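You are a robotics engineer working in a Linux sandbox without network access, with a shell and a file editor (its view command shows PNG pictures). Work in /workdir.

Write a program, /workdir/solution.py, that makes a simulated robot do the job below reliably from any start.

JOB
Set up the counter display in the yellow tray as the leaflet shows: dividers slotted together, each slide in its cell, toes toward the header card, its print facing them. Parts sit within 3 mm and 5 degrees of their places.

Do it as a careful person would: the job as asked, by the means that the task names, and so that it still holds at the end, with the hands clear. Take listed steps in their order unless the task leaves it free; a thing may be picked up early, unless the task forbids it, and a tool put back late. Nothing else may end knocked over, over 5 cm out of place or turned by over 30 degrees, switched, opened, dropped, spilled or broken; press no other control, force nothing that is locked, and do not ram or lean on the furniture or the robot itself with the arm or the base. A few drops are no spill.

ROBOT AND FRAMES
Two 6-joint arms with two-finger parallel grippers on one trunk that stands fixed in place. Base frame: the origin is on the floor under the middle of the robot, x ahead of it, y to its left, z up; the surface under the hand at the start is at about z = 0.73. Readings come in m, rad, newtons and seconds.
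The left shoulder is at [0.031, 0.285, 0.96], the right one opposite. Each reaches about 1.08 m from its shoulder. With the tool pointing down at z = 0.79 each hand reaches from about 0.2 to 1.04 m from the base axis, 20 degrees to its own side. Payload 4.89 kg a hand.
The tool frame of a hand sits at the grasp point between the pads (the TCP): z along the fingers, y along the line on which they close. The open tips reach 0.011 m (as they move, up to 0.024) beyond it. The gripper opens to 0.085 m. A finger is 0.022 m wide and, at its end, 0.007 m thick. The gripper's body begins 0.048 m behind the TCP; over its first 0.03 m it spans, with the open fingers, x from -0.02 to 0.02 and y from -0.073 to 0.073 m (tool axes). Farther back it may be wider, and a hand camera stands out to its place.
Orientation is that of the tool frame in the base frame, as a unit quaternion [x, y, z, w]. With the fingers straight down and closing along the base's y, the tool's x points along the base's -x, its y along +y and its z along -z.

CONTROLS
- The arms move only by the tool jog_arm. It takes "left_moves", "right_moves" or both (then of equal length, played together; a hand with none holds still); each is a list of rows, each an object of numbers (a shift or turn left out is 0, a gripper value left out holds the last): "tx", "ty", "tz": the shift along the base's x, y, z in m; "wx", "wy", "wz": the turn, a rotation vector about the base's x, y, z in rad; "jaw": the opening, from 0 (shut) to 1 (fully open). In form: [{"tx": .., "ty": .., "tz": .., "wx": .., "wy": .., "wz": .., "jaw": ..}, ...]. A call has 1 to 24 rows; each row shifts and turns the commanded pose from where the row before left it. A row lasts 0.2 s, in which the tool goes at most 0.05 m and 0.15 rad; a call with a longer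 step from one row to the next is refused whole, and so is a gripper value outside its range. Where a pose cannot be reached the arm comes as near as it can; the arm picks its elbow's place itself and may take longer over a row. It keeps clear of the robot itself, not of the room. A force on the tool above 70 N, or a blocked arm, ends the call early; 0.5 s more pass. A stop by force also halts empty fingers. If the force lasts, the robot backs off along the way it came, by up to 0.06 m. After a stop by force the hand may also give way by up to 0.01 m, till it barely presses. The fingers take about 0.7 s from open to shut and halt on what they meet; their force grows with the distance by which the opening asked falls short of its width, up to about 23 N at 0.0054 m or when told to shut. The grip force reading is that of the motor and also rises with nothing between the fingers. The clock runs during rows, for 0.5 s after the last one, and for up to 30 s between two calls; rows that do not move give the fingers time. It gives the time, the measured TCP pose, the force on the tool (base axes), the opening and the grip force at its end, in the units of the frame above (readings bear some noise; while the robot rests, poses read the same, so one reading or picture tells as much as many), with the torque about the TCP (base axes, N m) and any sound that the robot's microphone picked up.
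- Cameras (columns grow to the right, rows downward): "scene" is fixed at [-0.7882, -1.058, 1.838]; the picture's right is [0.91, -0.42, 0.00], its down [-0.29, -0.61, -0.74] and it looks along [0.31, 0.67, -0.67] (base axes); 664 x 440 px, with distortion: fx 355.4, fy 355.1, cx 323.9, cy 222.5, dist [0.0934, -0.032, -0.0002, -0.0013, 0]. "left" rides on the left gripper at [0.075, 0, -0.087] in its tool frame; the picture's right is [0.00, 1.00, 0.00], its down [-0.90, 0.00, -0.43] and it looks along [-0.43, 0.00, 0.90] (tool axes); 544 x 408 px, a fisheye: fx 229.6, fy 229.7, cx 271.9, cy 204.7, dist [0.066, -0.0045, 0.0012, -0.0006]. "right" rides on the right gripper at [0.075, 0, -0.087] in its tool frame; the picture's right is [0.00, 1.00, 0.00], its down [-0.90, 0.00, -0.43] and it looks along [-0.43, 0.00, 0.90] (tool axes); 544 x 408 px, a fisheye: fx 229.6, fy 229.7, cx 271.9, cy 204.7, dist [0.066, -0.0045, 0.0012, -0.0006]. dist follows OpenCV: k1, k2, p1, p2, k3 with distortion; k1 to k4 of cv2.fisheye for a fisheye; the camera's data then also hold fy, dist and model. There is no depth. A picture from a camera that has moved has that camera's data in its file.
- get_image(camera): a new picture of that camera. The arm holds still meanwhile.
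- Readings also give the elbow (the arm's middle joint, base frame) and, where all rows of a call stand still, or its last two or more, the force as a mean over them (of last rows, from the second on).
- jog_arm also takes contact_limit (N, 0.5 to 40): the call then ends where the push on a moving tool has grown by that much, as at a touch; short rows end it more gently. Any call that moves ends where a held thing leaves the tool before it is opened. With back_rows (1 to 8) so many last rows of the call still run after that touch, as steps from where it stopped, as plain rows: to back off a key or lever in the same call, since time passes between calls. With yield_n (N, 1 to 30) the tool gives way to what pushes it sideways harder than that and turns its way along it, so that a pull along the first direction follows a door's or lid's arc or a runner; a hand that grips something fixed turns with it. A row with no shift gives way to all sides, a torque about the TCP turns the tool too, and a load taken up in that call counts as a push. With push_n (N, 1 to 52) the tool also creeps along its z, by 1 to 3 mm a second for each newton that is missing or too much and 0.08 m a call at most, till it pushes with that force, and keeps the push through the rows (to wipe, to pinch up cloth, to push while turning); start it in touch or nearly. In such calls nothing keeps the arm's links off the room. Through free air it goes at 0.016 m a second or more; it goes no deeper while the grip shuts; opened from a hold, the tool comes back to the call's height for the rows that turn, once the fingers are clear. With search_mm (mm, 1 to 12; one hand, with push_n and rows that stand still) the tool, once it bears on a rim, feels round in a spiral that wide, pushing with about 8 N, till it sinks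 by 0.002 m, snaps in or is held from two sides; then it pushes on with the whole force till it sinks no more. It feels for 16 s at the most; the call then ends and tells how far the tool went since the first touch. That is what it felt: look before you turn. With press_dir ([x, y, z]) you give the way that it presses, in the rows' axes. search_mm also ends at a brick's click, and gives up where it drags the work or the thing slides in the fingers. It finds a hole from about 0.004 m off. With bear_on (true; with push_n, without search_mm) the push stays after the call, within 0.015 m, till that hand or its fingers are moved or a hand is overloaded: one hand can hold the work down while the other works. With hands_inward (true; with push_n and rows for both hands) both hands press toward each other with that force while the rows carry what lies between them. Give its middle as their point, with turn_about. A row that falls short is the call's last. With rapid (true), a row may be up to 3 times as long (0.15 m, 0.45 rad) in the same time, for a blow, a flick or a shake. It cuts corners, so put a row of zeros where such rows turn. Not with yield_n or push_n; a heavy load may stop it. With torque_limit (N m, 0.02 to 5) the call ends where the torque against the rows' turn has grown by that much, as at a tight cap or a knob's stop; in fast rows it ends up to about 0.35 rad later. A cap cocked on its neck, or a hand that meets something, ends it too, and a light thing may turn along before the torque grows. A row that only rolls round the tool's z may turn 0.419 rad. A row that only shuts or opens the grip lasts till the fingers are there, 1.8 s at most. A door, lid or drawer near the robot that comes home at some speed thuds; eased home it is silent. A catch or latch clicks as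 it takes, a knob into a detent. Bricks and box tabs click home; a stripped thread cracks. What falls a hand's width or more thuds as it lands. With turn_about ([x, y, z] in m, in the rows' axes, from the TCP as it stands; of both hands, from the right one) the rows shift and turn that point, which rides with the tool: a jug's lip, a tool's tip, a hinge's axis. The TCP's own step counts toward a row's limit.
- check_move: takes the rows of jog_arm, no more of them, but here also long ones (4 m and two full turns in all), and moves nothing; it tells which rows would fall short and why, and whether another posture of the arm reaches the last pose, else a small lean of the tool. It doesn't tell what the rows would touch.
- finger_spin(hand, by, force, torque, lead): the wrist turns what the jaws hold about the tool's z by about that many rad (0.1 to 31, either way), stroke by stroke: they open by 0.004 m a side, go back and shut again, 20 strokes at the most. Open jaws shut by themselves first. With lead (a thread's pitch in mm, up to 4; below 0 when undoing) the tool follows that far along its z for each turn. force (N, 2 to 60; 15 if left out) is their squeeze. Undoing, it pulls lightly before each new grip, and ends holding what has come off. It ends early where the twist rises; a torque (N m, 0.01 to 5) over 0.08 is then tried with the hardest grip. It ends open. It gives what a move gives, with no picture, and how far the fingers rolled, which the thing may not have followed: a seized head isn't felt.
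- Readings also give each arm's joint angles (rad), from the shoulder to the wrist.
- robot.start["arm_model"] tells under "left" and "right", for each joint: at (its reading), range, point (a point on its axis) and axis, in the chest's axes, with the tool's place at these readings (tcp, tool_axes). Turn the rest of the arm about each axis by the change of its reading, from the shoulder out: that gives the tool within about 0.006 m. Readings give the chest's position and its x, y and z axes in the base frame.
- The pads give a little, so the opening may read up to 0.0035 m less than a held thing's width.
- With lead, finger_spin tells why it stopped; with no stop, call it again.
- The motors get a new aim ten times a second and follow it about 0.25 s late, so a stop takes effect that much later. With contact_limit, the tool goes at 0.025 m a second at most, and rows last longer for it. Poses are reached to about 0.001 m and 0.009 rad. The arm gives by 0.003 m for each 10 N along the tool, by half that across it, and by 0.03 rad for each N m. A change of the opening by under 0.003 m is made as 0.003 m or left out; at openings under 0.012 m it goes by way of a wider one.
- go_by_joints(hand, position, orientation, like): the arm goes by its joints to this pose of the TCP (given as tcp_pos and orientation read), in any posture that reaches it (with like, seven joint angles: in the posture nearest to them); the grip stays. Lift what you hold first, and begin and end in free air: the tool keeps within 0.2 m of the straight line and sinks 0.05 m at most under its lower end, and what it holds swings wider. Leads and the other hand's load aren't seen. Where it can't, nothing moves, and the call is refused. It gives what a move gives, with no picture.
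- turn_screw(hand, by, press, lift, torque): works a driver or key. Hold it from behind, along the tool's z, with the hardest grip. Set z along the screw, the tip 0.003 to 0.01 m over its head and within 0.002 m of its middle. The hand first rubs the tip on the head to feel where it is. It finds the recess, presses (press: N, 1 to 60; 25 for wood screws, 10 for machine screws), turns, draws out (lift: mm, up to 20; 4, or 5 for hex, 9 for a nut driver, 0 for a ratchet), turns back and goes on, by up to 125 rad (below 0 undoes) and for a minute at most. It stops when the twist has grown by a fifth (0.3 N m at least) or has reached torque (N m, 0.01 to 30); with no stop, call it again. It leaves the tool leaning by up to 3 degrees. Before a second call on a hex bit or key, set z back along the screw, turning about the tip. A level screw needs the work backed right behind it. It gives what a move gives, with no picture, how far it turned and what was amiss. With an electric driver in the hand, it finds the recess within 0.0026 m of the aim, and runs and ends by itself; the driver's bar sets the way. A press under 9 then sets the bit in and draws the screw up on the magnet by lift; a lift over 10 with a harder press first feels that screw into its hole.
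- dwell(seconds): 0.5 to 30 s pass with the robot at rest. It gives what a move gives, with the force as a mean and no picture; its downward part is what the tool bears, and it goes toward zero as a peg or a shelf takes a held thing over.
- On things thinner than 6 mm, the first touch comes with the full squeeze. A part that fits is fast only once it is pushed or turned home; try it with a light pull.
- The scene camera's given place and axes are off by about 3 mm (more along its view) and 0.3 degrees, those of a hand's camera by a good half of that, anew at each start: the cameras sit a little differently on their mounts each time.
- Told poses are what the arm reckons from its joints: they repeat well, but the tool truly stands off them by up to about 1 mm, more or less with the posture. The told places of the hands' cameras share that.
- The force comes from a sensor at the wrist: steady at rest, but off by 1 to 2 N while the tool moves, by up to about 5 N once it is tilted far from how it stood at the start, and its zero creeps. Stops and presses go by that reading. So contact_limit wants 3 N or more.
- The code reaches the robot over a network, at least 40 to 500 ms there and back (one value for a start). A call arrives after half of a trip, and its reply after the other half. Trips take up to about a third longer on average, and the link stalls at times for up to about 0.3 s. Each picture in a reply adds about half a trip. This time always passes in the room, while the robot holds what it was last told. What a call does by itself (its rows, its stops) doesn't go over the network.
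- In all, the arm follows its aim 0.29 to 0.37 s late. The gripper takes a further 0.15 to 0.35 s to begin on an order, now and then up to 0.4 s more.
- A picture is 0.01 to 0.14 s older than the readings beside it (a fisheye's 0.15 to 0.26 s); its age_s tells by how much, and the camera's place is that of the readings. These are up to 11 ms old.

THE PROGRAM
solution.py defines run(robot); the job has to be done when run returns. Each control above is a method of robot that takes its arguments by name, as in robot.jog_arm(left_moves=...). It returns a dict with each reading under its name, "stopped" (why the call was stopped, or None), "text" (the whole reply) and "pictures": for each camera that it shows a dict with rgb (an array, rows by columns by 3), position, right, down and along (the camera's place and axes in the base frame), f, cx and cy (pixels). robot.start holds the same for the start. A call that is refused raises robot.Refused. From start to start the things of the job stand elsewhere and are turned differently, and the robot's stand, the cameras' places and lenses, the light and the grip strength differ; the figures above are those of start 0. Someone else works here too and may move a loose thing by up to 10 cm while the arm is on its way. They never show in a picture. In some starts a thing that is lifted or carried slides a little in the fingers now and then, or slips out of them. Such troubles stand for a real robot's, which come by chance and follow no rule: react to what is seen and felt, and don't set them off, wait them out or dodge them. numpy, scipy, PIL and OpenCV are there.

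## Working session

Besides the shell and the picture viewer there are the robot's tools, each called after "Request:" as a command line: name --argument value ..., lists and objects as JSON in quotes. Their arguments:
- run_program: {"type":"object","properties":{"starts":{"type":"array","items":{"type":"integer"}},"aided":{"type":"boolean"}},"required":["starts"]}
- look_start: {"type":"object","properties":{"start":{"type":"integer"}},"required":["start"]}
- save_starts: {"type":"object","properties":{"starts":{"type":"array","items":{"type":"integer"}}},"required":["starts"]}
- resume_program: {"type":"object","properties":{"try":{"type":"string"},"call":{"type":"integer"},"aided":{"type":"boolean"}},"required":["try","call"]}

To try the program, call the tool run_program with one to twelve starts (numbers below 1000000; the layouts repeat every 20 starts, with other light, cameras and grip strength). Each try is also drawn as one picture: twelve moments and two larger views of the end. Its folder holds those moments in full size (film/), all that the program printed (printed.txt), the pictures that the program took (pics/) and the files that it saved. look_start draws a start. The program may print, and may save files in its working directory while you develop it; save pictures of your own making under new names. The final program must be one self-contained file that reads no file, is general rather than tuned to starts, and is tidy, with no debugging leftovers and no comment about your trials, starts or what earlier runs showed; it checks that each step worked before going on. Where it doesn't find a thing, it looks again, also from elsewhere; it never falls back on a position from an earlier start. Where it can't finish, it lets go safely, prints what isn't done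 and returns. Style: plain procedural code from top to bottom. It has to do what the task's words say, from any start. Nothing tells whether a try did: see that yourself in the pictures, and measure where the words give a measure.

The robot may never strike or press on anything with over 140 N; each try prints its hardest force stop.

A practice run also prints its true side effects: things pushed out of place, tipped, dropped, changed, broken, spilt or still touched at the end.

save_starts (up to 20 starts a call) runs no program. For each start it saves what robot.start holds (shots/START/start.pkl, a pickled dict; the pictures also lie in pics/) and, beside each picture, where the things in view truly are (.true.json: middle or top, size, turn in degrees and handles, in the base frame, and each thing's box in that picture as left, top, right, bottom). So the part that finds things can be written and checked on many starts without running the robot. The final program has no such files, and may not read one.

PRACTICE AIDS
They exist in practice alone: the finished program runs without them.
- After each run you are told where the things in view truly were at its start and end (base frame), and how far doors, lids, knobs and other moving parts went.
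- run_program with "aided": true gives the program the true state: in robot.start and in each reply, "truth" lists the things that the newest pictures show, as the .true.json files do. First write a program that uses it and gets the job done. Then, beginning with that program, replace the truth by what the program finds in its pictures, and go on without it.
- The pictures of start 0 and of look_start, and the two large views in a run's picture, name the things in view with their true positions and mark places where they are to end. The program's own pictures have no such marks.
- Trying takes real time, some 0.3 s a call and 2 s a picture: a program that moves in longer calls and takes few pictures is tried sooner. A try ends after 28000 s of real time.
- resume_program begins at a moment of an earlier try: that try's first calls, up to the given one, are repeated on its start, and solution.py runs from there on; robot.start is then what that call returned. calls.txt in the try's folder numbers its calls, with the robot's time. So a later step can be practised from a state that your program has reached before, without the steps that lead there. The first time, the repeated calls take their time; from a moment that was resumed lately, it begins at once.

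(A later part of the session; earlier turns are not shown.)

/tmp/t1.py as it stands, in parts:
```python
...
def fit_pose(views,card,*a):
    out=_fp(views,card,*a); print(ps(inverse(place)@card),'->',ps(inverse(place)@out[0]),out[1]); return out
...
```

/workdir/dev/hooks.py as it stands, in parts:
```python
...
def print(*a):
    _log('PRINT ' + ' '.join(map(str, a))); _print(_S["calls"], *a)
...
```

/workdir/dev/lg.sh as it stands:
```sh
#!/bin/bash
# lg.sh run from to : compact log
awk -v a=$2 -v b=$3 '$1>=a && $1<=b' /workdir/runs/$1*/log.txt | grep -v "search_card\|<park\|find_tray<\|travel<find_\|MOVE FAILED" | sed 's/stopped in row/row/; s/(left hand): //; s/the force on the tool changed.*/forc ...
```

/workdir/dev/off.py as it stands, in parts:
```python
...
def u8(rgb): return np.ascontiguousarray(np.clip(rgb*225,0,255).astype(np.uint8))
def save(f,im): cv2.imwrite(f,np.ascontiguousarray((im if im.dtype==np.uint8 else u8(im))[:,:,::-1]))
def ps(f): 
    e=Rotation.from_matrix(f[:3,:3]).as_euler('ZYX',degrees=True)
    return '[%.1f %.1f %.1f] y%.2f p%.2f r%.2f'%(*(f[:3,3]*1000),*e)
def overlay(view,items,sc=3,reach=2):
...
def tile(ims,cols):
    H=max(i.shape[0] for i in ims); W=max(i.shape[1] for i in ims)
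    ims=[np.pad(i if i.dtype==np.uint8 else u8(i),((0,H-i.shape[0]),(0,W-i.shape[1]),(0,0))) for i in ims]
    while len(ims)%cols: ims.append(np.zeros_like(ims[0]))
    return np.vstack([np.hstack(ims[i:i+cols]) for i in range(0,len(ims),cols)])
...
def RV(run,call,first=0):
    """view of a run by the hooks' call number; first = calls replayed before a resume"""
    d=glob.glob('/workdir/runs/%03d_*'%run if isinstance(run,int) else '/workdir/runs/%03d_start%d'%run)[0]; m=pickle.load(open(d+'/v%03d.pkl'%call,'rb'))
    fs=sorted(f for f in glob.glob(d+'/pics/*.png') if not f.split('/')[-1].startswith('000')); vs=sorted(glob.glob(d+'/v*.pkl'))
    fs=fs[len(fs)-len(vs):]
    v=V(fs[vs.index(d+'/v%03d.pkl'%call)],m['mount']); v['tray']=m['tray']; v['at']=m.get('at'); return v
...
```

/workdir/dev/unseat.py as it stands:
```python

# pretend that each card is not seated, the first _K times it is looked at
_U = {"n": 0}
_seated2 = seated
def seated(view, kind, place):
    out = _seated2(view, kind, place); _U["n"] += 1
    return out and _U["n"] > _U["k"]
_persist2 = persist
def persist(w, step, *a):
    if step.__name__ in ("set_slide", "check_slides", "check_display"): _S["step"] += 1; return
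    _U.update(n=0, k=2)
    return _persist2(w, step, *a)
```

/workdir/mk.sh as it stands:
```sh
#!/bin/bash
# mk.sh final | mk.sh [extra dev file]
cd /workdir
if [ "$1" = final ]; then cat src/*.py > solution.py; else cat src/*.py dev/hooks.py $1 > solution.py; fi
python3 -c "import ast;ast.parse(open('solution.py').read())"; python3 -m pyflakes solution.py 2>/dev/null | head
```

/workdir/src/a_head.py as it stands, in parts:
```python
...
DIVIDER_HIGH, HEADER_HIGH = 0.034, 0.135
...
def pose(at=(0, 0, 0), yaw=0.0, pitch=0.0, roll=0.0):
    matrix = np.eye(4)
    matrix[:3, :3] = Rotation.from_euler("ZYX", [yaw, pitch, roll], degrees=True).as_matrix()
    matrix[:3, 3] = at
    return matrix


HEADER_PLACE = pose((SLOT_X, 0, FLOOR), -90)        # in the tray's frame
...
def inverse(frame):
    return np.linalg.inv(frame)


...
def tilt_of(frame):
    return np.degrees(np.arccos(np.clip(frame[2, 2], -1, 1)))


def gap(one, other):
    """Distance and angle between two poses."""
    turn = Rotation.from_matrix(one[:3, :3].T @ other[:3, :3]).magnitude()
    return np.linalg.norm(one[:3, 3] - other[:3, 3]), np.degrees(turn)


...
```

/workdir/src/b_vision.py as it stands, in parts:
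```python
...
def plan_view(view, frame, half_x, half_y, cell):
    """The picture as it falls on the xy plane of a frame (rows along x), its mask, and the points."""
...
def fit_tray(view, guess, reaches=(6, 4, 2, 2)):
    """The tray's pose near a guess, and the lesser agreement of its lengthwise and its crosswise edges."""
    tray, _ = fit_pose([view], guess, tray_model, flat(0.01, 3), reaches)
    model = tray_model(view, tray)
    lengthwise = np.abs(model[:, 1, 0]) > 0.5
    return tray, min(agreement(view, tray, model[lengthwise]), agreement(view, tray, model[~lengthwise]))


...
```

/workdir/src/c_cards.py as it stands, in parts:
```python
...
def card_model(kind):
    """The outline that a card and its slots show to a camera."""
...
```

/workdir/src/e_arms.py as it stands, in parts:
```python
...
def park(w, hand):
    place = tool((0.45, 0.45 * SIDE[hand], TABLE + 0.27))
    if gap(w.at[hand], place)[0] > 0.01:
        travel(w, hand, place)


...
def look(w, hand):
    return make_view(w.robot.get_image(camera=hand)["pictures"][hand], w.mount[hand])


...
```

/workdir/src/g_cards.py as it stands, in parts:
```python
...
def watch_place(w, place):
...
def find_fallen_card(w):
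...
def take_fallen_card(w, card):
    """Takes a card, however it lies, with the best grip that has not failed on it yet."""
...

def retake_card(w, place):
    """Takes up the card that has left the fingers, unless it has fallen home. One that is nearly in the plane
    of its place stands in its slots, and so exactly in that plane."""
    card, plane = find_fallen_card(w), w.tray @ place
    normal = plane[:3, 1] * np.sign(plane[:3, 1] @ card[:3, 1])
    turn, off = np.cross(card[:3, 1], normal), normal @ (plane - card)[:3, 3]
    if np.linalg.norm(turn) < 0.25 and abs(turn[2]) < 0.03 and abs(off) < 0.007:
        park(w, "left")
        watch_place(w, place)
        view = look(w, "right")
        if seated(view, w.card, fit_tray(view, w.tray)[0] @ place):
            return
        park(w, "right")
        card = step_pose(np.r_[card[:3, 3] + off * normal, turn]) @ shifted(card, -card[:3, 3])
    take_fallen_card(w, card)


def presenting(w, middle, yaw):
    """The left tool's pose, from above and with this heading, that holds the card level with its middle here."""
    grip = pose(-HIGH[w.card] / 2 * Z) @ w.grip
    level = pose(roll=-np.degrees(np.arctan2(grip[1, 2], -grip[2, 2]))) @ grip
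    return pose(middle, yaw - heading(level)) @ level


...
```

```bash
cd /workdir && python3 - <<'E'
p='src/g_cards.py'; s=open(p).read()
a=s.index('def retake_card('); b=s.index('def presenting(')
s=s[:a]+'''def retake_card(w, place):
    """Takes up the card that has left the fingers, unless it has fallen home."""
    card, top = find_fallen_card(w), pose(DIVIDER_HIGH * Z)
    if w.card != "header" and tilt_of(card) < 22:       # it stands in a slot, so it is upright under its upper edge
        card = card @ top @ pose(roll=-np.degrees(np.arcsin(card[2, 1]))) @ inverse(top)
    if tilt_of(card) < 5 and gap(card, w.tray @ place)[0] < 0.012:
        park(w, "left")
        watch_place(w, place)
        view = look(w, "right")
        if seated(view, w.card, fit_tray(view, w.tray)[0] @ place):
            return
        park(w, "right")
    take_fallen_card(w, card)


'''+s[b:]
open(p,'w').write(s)
E
./mk.sh dev/unseat.py
```

```text
(no output)
```

Request:
run_program --starts '[105]' --aided true

```text
start 105: the program ran to its end; ended at 1144 s after 469 calls; force stops 0; side effects: none; picture: runs/019_start105/film.png
truly, at the start (base frame, m): display tray middle [0.72, 0.154, 0.756], turned 93.0 degrees; three-slot divider middle [0.853, 0.429, 0.755], turned 1.0 degrees; one-slot divider middle [0.852, 0.467, 0.755], turned 1.0 degrees; one-slot divider middle [0.854, 0.391, 0.755], turned 1.0 degrees; one-slot divider middle [0.855, 0.353, 0.755], turned 1.0 degrees; header card middle [0.851, 0.502, 0.805], turned 1.0 degrees; blue slide middle [0.81, -0.138, 0.752], turned -97.0 degrees; blue slide middle [0.627, -0.223, 0.752], turned -95.0 degrees; pink slide middle [0.836, -0.308, 0.752], turned -89.0 degrees; pink slide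 middle [0.634, -0.044, 0.752], turned -95.0 degrees; orange slide middle [0.651, -0.326, 0.752], turned -77.0 degrees; orange slide middle [0.818, -0.046, 0.752], turned -96.0 degrees; green slide middle [0.656, -0.124, 0.752], turned -91.0 degrees; green slide middle [0.851, -0.225, 0.752], turned -83.0 degrees; card stand middle [0.853, 0.429, 0.741], turned -89.0 degrees
truly, at the end (base frame, m): display tray middle [0.684, 0.152, 0.756], turned 90.0 degrees; three-slot divider middle [0.686, 0.152, 0.751], turned -90.0 degrees; one-slot divider middle [0.686, 0.085, 0.751], turned 0.0 degrees; one-slot divider middle [0.686, 0.152, 0.751], turned 0.0 degrees; one-slot divider middle [0.686, 0.219, 0.751], turned 0.0 degrees; header card middle [0.536, 0.152, 0.801], turned 90.0 degrees; blue slide middle [0.81, -0.138, 0.752], turned -97.0 degrees; blue slide middle [0.627, -0.223, 0.752], turned -95.0 degrees; pink slide middle [0.836, -0.308, 0.752], turned -89.0 degrees; pink slide middle [0.634, -0.044, 0.752], turned -95.0 degrees; orange slide middle [0.651, -0.326, 0.752], turned -77.0 degrees; orange slide middle [0.818, -0.046, 0.752], turned -96.0 degrees; green slide middle [0.656, -0.124, 0.752], turned -91.0 degrees; green slide middle [0.851, -0.225, 0.752], turned -83.0 degrees; yellow sole layer middle [0.655, 0.694, 0.745], turned -90.0 degrees
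54 Trying again: the card is not seated.
118 Trying again: the card is not seated.
181 Trying again: the card is not seated.
243 Trying again: the card is not seated.
304 Trying again: the card is not seated.
333 Trying again: the tray is not where it was.
359 Trying again: the card did not enter its slot.
387 Trying again: the card did not enter its slot.
414 Trying again: the tray is not where it was.
422 Trying again: the tray is not where it was.
430 Trying again: the tray is not where it was.
438 Trying again: the tray is not where it was.
446 Trying again: the tray is not where it was.
452 Trying again: the tray is not where it was.
460 Trying again: the tray is not where it was.
468 Stopped: the tray is not where it was. Not done: putting the tray back, the last check.
469 END real 1314 s, sim 1144 s, calls 469, looks 115
```

```bash
cd /workdir && dev/lg.sh 019 283 422 200 | grep -v "find_fallen_card: LOOK left $"
```

```text
283  699 travel: l [852.3 503.1 920.0] h0.7 F[-0.5, 0.9, -0.1] w35.7 g0.1 
284  699 take_from_stand: LOOK left 
284  699 see_stand: fit [853.7 428.5 730.0] y0.8 sh0.89
285  700 take_from_stand: l [852.8 504.6 909.9] h0.7 F[-0.5, 0.2, 0.2] w35.7 g0.1 
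286  700 take_from_stand: LOOK left 
286  700 see_stand: fit [853.4 428.1 730.0] y0.8 sh0.88
287  702 take_from_stand: l [852.1 504.5 899.1] h1.1 F[0.3, 0.5, -0.2] w35.7 g0.0 
288  705 feel: l [852.3 504.3 871.5] h1.1 F[0.0, -0.2, 0.1] w35.7 g0.1 
289  707 grasp: l [852.3 504.2 871.5] h0.8 F[0.0, 0.4, 0.2] w2.8 g35.6 
290  709 lift_card: l [852.2 504.1 930.1] h0.7 F[0.0, 1.0, -1.0] w2.8 g35.6 
291  713 insert_card: l [697.5 157.3 930.1] h0.8 F[-0.1, 0.5, -0.5] w2.8 g35.6 
292  718 insert_card: l [556.2 154.2 930.4] h90.8 F[-0.4, 0.8, -0.5] w2.8 g35.7 
293  718 insert_card: LOOK left header [0.556, 0.153, 0.858] y91 t0
293  718 see_tray: tray [697.9 156.0 730.0] y-179.0 sh0.82
295  725 travel: r [647.5 18.5 927.8] h126.0 F[0.3, 0.2, 2.1] w85.1 g0.1 
296  725 see_card: LOOK right 
296  725 see_card: tray [695.7 156.9 730.0] y-178.8 sh0.46
296  725 see_card: WAYUP kept True 0.147 -0.147
296  725 insert_card: GRIP [0.8 0.8 139.5] y-180.0 r-180.0 intray [141.4 -0.4 60.8] y-90.2 p-0.1 r0.2
297  726 insert_card: l [555.4 154.3 931.1] h91.3 F[0.1, 0.4, -0.4] w2.8 g35.6 
298  728 line_up: l [554.4 154.1 915.9] h91.0 F[-0.5, 1.2, -0.5] w2.8 g35.7 
299  731 lower_header: l [546.0 154.0 915.7] h91.1 F[0.3, 0.4, -1.1] w2.8 g35.3 
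300  734 feel: l [546.1 154.0 899.5] h91.0 F[-0.3, 0.4, -0.1] w2.8 g35.4 
301  736 feel: l [547.9 154.2 875.9] h91.0 F[-0.4, 0.7, 0.2] w2.8 g35.5 
302  738 set_jaws: l [547.9 154.2 876.0] h91.0 F[-0.1, 0.9, 0.7] w29.9 g0.1 
303  740 let_go: l [547.8 154.2 925.8] h91.0 F[0.2, 1.0, -0.7] w29.9 g0.0 
304  740 insert_card: LOOK right header [0.547, 0.153, 0.802] y91 t2
304  740 seated: fit [547.3 153.9 733.1] y91.2 p0.4 r-2.7 sh0.60 intray [148.5 -0.0 3.1] y-90.0 p0.4 r-2.7
304  740 seated: SEATED True
304  740 PRINT Trying again: the card is not seated.
318  773 find_fallen_card: CARD [541.7 152.5 799.0] y90.1 p-1.4 r2.8
321  790 travel: r [645.5 18.2 927.4] h125.5 F[0.6, 0.6, 2.5] w85.1 g0.1 
322  790 retake_card: LOOK right 
322  790 retake_card: tray [694.3 156.6 730.0] y-179.1 sh0.60
322  790 seated: fit [545.9 155.0 732.4] y90.9 p0.4 r-2.7 sh0.63 intray [148.5 -0.7 2.4] y-90.0 p0.4 r-2.7
322  790 seated: SEATED True
325  803 travel: l [547.5 116.4 921.0] h90.0 F[-0.4, 0.5, -0.3] w17.9 g0.0 
326  805 take_fallen_card: l [547.6 116.4 904.8] h90.0 F[-0.1, 0.3, -0.4] w17.9 g0.1 
327  810 feel: l [545.5 119.0 869.1] h90.4 F[-0.7, 0.0, -0.2] w17.9 g0.0 
328  812 grasp: l [545.5 119.0 869.1] h90.4 F[-1.2, -0.5, -0.4] w2.8 g35.6 
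329  814 take_fallen_card: l [545.7 118.8 887.9] h90.4 F[-0.3, 0.3, -0.7] w2.8 g35.9 
330  816 lift_card: l [545.7 118.7 938.9] h90.4 F[-0.5, 0.1, -0.9] w2.8 g35.1 
331  819 insert_card: l [704.2 120.8 938.9] h90.4 F[-0.8, 0.2, -0.9] w2.8 g35.8 
332  821 insert_card: l [555.9 122.0 937.7] h90.4 F[0.1, 0.3, -0.9] w2.8 g36.0 
333  821 insert_card: LOOK left display[0.688, 0.154, 0.756] y90 t0 three-s[0.69, 0.154, 0.751] y-90 t0 one-slo[0.69, 0.087, 0.751] y0 t0 one-slo[0.69, 0.154, 0.751] y0 t0 one-slo[0.689, 0.221, 0.751]
333  821 see_tray: tray [697.2 153.4 730.0] y180.0 sh0.20
333  821 PRINT Trying again: the tray is not where it was.
338  840 insert_card: l [654.5 155.5 999.9] h0.3 F[-0.9, 1.2, -0.3] w2.8 g35.6 
339  845 insert_card: l [545.4 121.6 937.8] h89.8 F[-0.2, 0.4, -0.6] w2.8 g36.0 
340  845 insert_card: LOOK left header [0.546, 0.154, 0.869] y90 t1
340  845 see_tray: tray [688.8 153.5 730.0] y-180.0 sh0.85
342  852 travel: r [635.5 16.5 927.5] h124.6 F[0.9, 0.3, 2.6] w85.1 g0.0 
343  852 see_card: LOOK right 
343  852 see_card: tray [686.7 154.8 730.0] y-179.8 sh0.95
343  852 see_card: WAYUP kept True 0.146 -0.146
343  852 insert_card: GRIP [-42.8 -0.2 134.7] y180.0 p1.4 r180.0 intray [143.6 -8.0 72.2] y-90.2 p1.2 r0.1
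344  855 insert_card: l [547.7 110.4 926.5] h89.9 F[-0.6, -0.1, -0.9] w2.8 g35.4 
345  857 line_up: l [546.4 111.3 910.9] h90.4 F[-0.5, 1.1, -0.3] w2.8 g35.3 
346  858 line_up: l [546.4 110.4 910.7] h89.8 F[-0.3, 0.3, -0.9] w2.8 g35.4 
347  860 line_up: l [546.6 110.6 910.7] h89.8 F[0.1, 0.6, -0.8] w2.8 g35.9 
348  861 line_up: l [546.6 111.2 910.6] h90.3 F[-0.3, -0.2, -0.5] w2.8 g35.6 
349  863 lower_header: l [537.8 110.7 910.8] h90.3 F[0.1, 0.2, -0.4] w2.8 g35.9 
350  865 feel: l [537.6 110.4 905.0] h90.3 F[-0.6, 0.2, 0.5] w2.8 g35.7 STOP row 5 force
351  866 feel: l [537.8 110.5 904.8] h90.3 F[-0.6, 0.1, 0.3] w2.8 g35.6 STOP row 4 force
352  868 ease_down: l [538.0 109.6 905.7] h90.3 F[-0.3, 0.0, -0.9] w2.8 g35.5 
353  869 feel: l [538.1 109.6 905.1] h90.3 F[-0.2, 0.9, 0.7] w2.8 g35.6 STOP row 3 force
354  871 ease_down: l [537.7 111.9 906.2] h90.3 F[-0.3, 0.6, -1.2] w2.8 g35.9 
355  872 feel: l [538.1 112.0 904.9] h90.3 F[-0.4, 0.1, 0.8] w2.8 g35.7 STOP row 3 force
356  873 ease_down: l [537.4 108.2 905.8] h90.3 F[-0.7, -0.1, -0.4] w2.8 g35.3 
357  875 feel: l [537.8 108.2 904.9] h90.3 F[-0.8, 0.7, 1.0] w2.8 g35.7 STOP row 4 force
358  876 ease_down: l [537.8 113.5 905.9] h90.3 F[-0.7, 0.1, -0.8] w2.8 g35.6 
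359  878 feel: l [538.2 113.6 904.1] h90.3 F[-0.2, 1.0, 0.7] w2.8 g35.6 STOP row 4 force
359  878 PRINT Trying again: the card did not enter its slot.
366  902 insert_card: l [646.6 152.6 999.9] h-0.2 F[-1.1, 0.4, -0.9] w2.8 g35.9 
367  907 insert_card: l [544.0 110.8 932.3] h90.0 F[0.0, 0.7, -0.5] w2.8 g35.4 
368  907 insert_card: LOOK left header [0.544, 0.144, 0.862] y90 t2
368  907 see_tray: tray [686.5 152.3 730.0] y-179.9 sh0.83
370  914 travel: r [634.6 14.0 926.6] h124.8 F[2.1, -0.1, 2.4] w85.1 g0.0 
371  914 see_card: LOOK right 
371  914 see_card: tray [684.3 153.9 730.0] y-179.6 sh0.70
371  914 see_card: WAYUP kept True 0.134 -0.134
371  914 insert_card: GRIP [-44.5 -0.8 141.4] y180.0 p3.6 r180.0 intray [142.9 2.0 59.5] y-90.1 p2.0 r-0.2
372  916 insert_card: l [545.6 107.9 933.4] h90.0 F[-0.3, 0.1, -0.6] w2.8 g35.4 
373  918 line_up: l [545.3 107.8 917.8] h90.5 F[-0.1, 0.6, -0.5] w2.8 g36.3 
374  919 line_up: l [544.5 107.8 917.6] h90.0 F[-0.3, 0.2, -0.9] w2.8 g35.3 
375  921 line_up: l [545.1 107.6 916.9] h90.0 F[0.0, 0.6, -0.5] w2.8 g35.6 
376  922 line_up: l [545.0 107.9 917.5] h90.0 F[0.0, 0.1, -0.5] w2.8 g35.4 
377  925 lower_header: l [536.7 108.1 917.4] h90.0 F[0.1, 0.2, -0.4] w2.8 g35.9 
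378  927 feel: l [536.8 108.2 907.4] h90.0 F[-0.5, -0.2, 0.5] w2.8 g35.3 STOP row 8 force
379  928 feel: l [536.9 108.2 907.4] h90.0 F[-0.4, 0.1, 0.8] w2.8 g35.4 STOP row 3 force
380  930 ease_down: l [536.3 106.0 908.3] h90.0 F[-0.3, 0.7, -0.4] w2.8 g35.3 
381  931 feel: l [536.5 106.1 907.2] h90.0 F[-0.5, 0.3, 0.3] w2.8 g36.0 STOP row 4 force
382  932 ease_down: l [536.0 109.2 908.5] h90.0 F[0.2, 0.0, -1.0] w2.8 g35.8 
383  934 feel: l [536.8 109.2 907.3] h89.9 F[-0.1, -0.5, 0.2] w2.8 g35.5 STOP row 3 force
384  935 ease_down: l [536.3 105.5 908.1] h90.0 F[-0.2, 0.0, -0.8] w2.8 g35.6 
385  936 feel: l [536.5 105.5 907.4] h90.0 F[0.2, -0.4, 0.2] w2.8 g35.4 STOP row 4 force
386  938 ease_down: l [536.1 111.4 908.2] h90.0 F[-0.5, 0.2, -0.7] w2.8 g35.4 
387  939 feel: l [536.7 111.3 906.6] h90.0 F[0.1, 0.5, -0.1] w2.8 g35.6 STOP row 4 force
387  939 PRINT Trying again: the card did not enter its slot.
394  964 insert_card: l [647.8 152.8 1000.0] h0.3 F[-0.5, -0.2, -0.8] w2.8 g36.0 
395  969 insert_card: l [542.6 108.7 939.0] h89.5 F[-0.1, 0.3, -0.5] w2.8 g36.4 
396  969 insert_card: LOOK left header [0.543, 0.142, 0.866] y90 t2
396  969 see_tray: tray [684.9 151.8 730.0] y179.8 sh0.86
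398  976 travel: r [632.0 14.3 928.5] h124.8 F[1.9, 0.6, 1.7] w85.1 g0.0 
399  976 see_card: LOOK right 
399  976 see_card: tray [682.7 153.2 730.0] y-179.8 sh0.78
399  976 see_card: WAYUP kept True 0.132 -0.132
399  976 insert_card: GRIP [-35.7 -0.3 145.1] y180.0 p4.7 r180.0 intray [141.7 11.0 63.1] y-90.3 p1.3 r-0.1
400  979 insert_card: l [543.6 116.1 936.9] h90.1 F[-0.6, -0.7, -0.5] w2.8 g35.6 
401  981 line_up: l [542.7 116.8 921.6] h89.6 F[-0.7, 0.2, -0.3] w2.8 g35.4 
402  982 line_up: l [542.6 116.8 920.7] h89.9 F[-0.6, 0.2, -0.4] w2.8 g35.7 
403  984 line_up: l [542.8 115.7 921.0] h89.9 F[-0.6, 0.2, -0.4] w2.8 g35.0 
404  985 line_up: l [542.6 117.0 921.9] h89.9 F[-0.3, 0.2, -0.5] w2.8 g35.7 
405  987 lower_header: l [534.3 116.6 921.5] h90.1 F[0.5, 0.3, -0.1] w2.8 g36.1 
406  990 feel: l [533.8 117.0 905.2] h90.1 F[-0.4, 0.4, -0.4] w2.8 g35.6 
407  993 feel: l [535.6 116.2 881.4] h89.6 F[-0.4, 0.1, -0.3] w2.8 g35.9 
408  995 set_jaws: l [535.6 116.2 881.5] h89.6 F[0.0, 0.4, 0.0] w29.9 g0.0 
409  997 let_go: l [535.8 116.2 931.6] h89.6 F[-1.1, -0.4, -0.2] w29.9 g0.0 
410  997 insert_card: LOOK right header [0.536, 0.152, 0.801] y90 t0
410  997 seated: fit [534.2 153.1 733.2] y90.2 p0.6 r-0.4 sh0.69 intray [148.5 -0.3 3.2] y-90.0 p0.6 r-0.4
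410  997 seated: SEATED True
412 1004 === 18 put_tray_back ()
413 1009 travel: l [504.1 152.5 890.4] h-0.2 F[-0.9, -0.4, 0.2] w85.1 g0.1 
414 1009 shove_tray: LOOK left 
414 1009 see_tray: tray [684.6 151.5 730.0] y179.4 sh0.19
414 1009 PRINT Trying again: the tray is not where it was.
421 1028 travel: l [504.5 154.3 891.1] h-0.5 F[-0.7, -0.4, 0.1] w85.1 g0.0 
422 1028 shove_tray: LOOK left 
422 1028 see_tray: tray [684.6 151.2 730.0] y179.4 sh0.22
422 1028 PRINT Trying again: the tray is not where it was.
```

View /workdir/runs/019_start105/film.png

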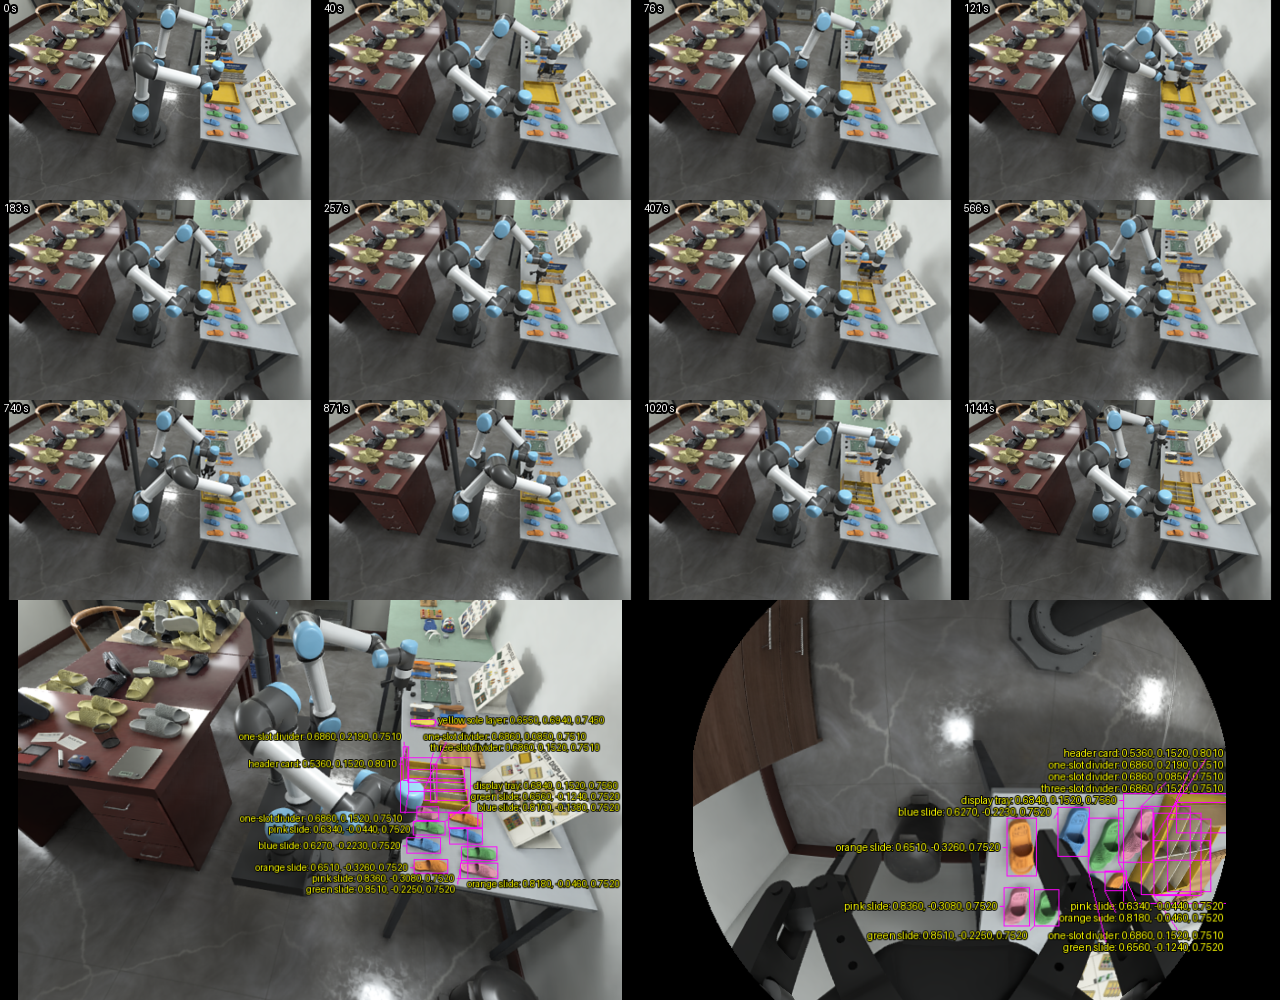

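```bash
cd /workdir && python3 - <<'E'
exec(open('dev/off.py').read())
ims=[]
for c,g in ((296,pose((0.0008,0.0008,0.1395),180,0,180)),(343,pose((-0.0428,-0.0002,0.1347),180,1.4,180))):
    v=RV(19,c); tray,_=fit_tray(v,v['tray']); card=tray@inverse(v['tray'])@v['at']['left']@inverse(g)
    ims.append(overlay(v,[(card,card_model('header'))],sc=2)[:700,100:1000])
v=RV(19,414); ims.append(overlay(v,[(v['tray'],tray_model)],sc=2)[:700,100:1000])
v=RV(19,410); ims.append(overlay(v,[(v['tray']@HEADER_PLACE,card_model('header'))],sc=2)[:700,100:1000])
save('pics/a.png',tile(ims,2))
E
```

```text
(no output)
```

View /workdir/pics/a.png

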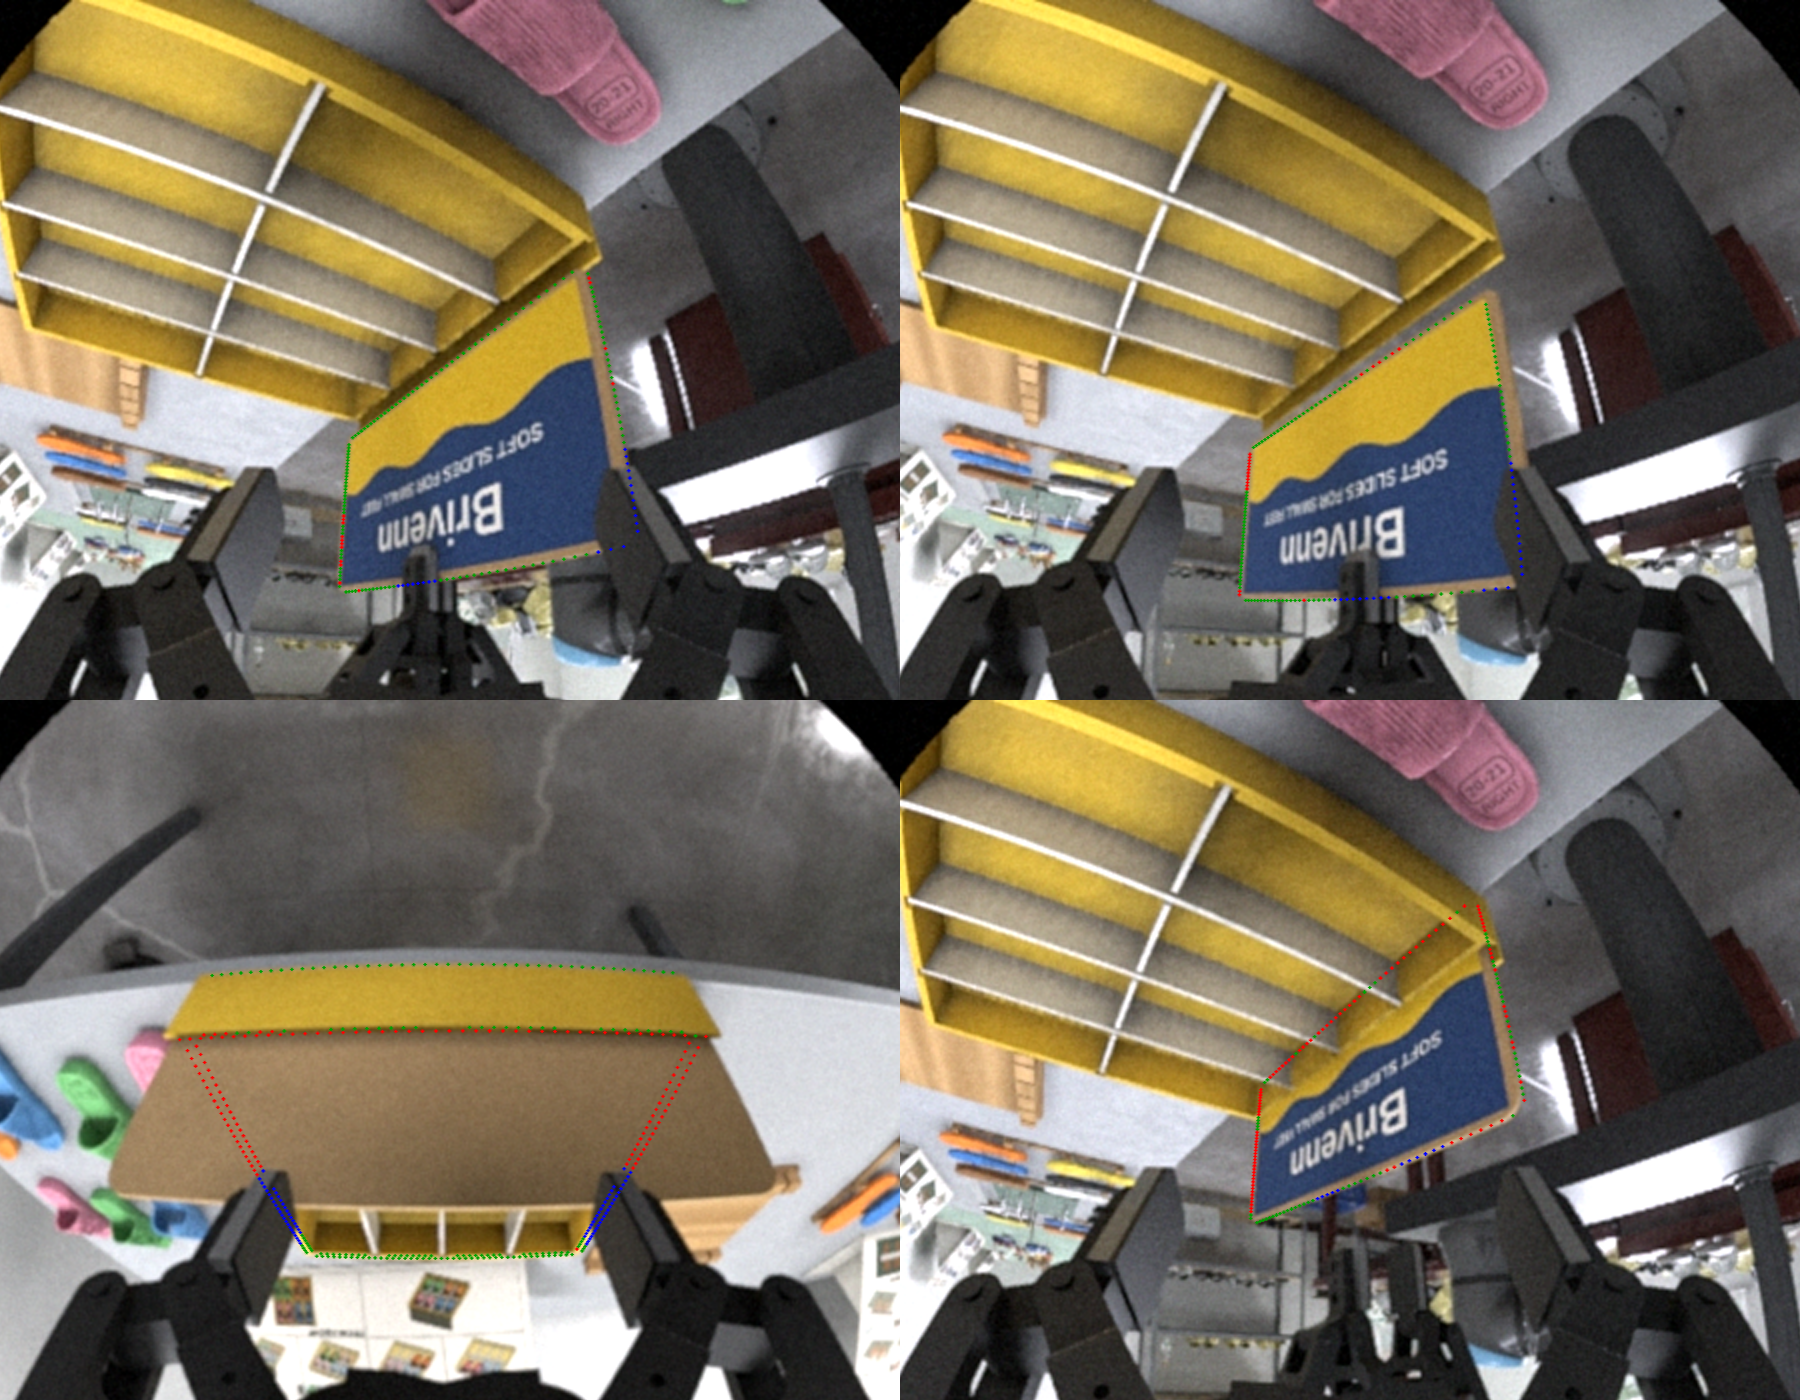

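```bash
cd /workdir && grep "seated: fit\|see_card: LOOK\|insert_card: LOOK right header" runs/013_start10[13467]/log.txt | grep -i "header\|seated" | cut -c1-200; python3 - <<'E'
exec(open('dev/off.py').read())
import re
ims=[]
for st in (101,104,107):
    L=open('runs/013_start%d/log.txt'%st).read().split('\n')
    l=[l for l in L if 'seated' in l and ' fit ' in l][-1]; c=int(l.split()[0])
    x,y,z,yw,p,r=map(float,re.search(r'fit \[(\S+) (\S+) (\S+)\] y(\S+) p(\S+) r(\S+)',l).groups())
    vs=[int(f[-7:-4]) for f in sorted(glob.glob('runs/013_start%d/v*.pkl'%st))]; k=vs.index(c)
    v=RV((13,st),vs[k-1]); at=v['at']
    tray,_=fit_tray(v,v['tray'])
    if at is None:
        l=[l for l in L if re.match(r' *\d+ +\d+ \S+ l \[',l) and int(l.split()[0])<vs[k-1]][-1]; print(l)
    card=tray@HEADER_PLACE@pose((0,-0.007,0.064))
    card,sh=fit_pose([v],card,card_model('header'),[0.005,0.001,0.005,1,2,0.3],(8,4,2,2)); print(ps(inverse(tray)@card),sh)
    im=plan_view(v,card@pose((0,-0.0015,HEADER_HIGH/2),roll=90)@pose(yaw=-90),0.08,0.15,0.00025)[0]
    im=u8(im)
    for k in (-0.135,0.135,-0.13,0.13): im[::4,int(round((k+0.15)/0.00025))]=(255,0,0)
    for k in (-0.0675,0.0675,-0.0625,0.0625): im[int(round((k+0.08)/0.00025)),::4]=(255,0,0)
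    ims.append(im)
save('pics/a.png',tile(ims[:2],1))
E
```

```text
[142.0 1.1 67.4] y-89.88 p0.63 r0.43 0.9426229508196722
[140.6 0.2 68.8] y-89.91 p0.38 r-0.02 0.921875
[144.6 0.0 67.4] y-90.18 p-0.37 r0.18 0.9603174603174603
```

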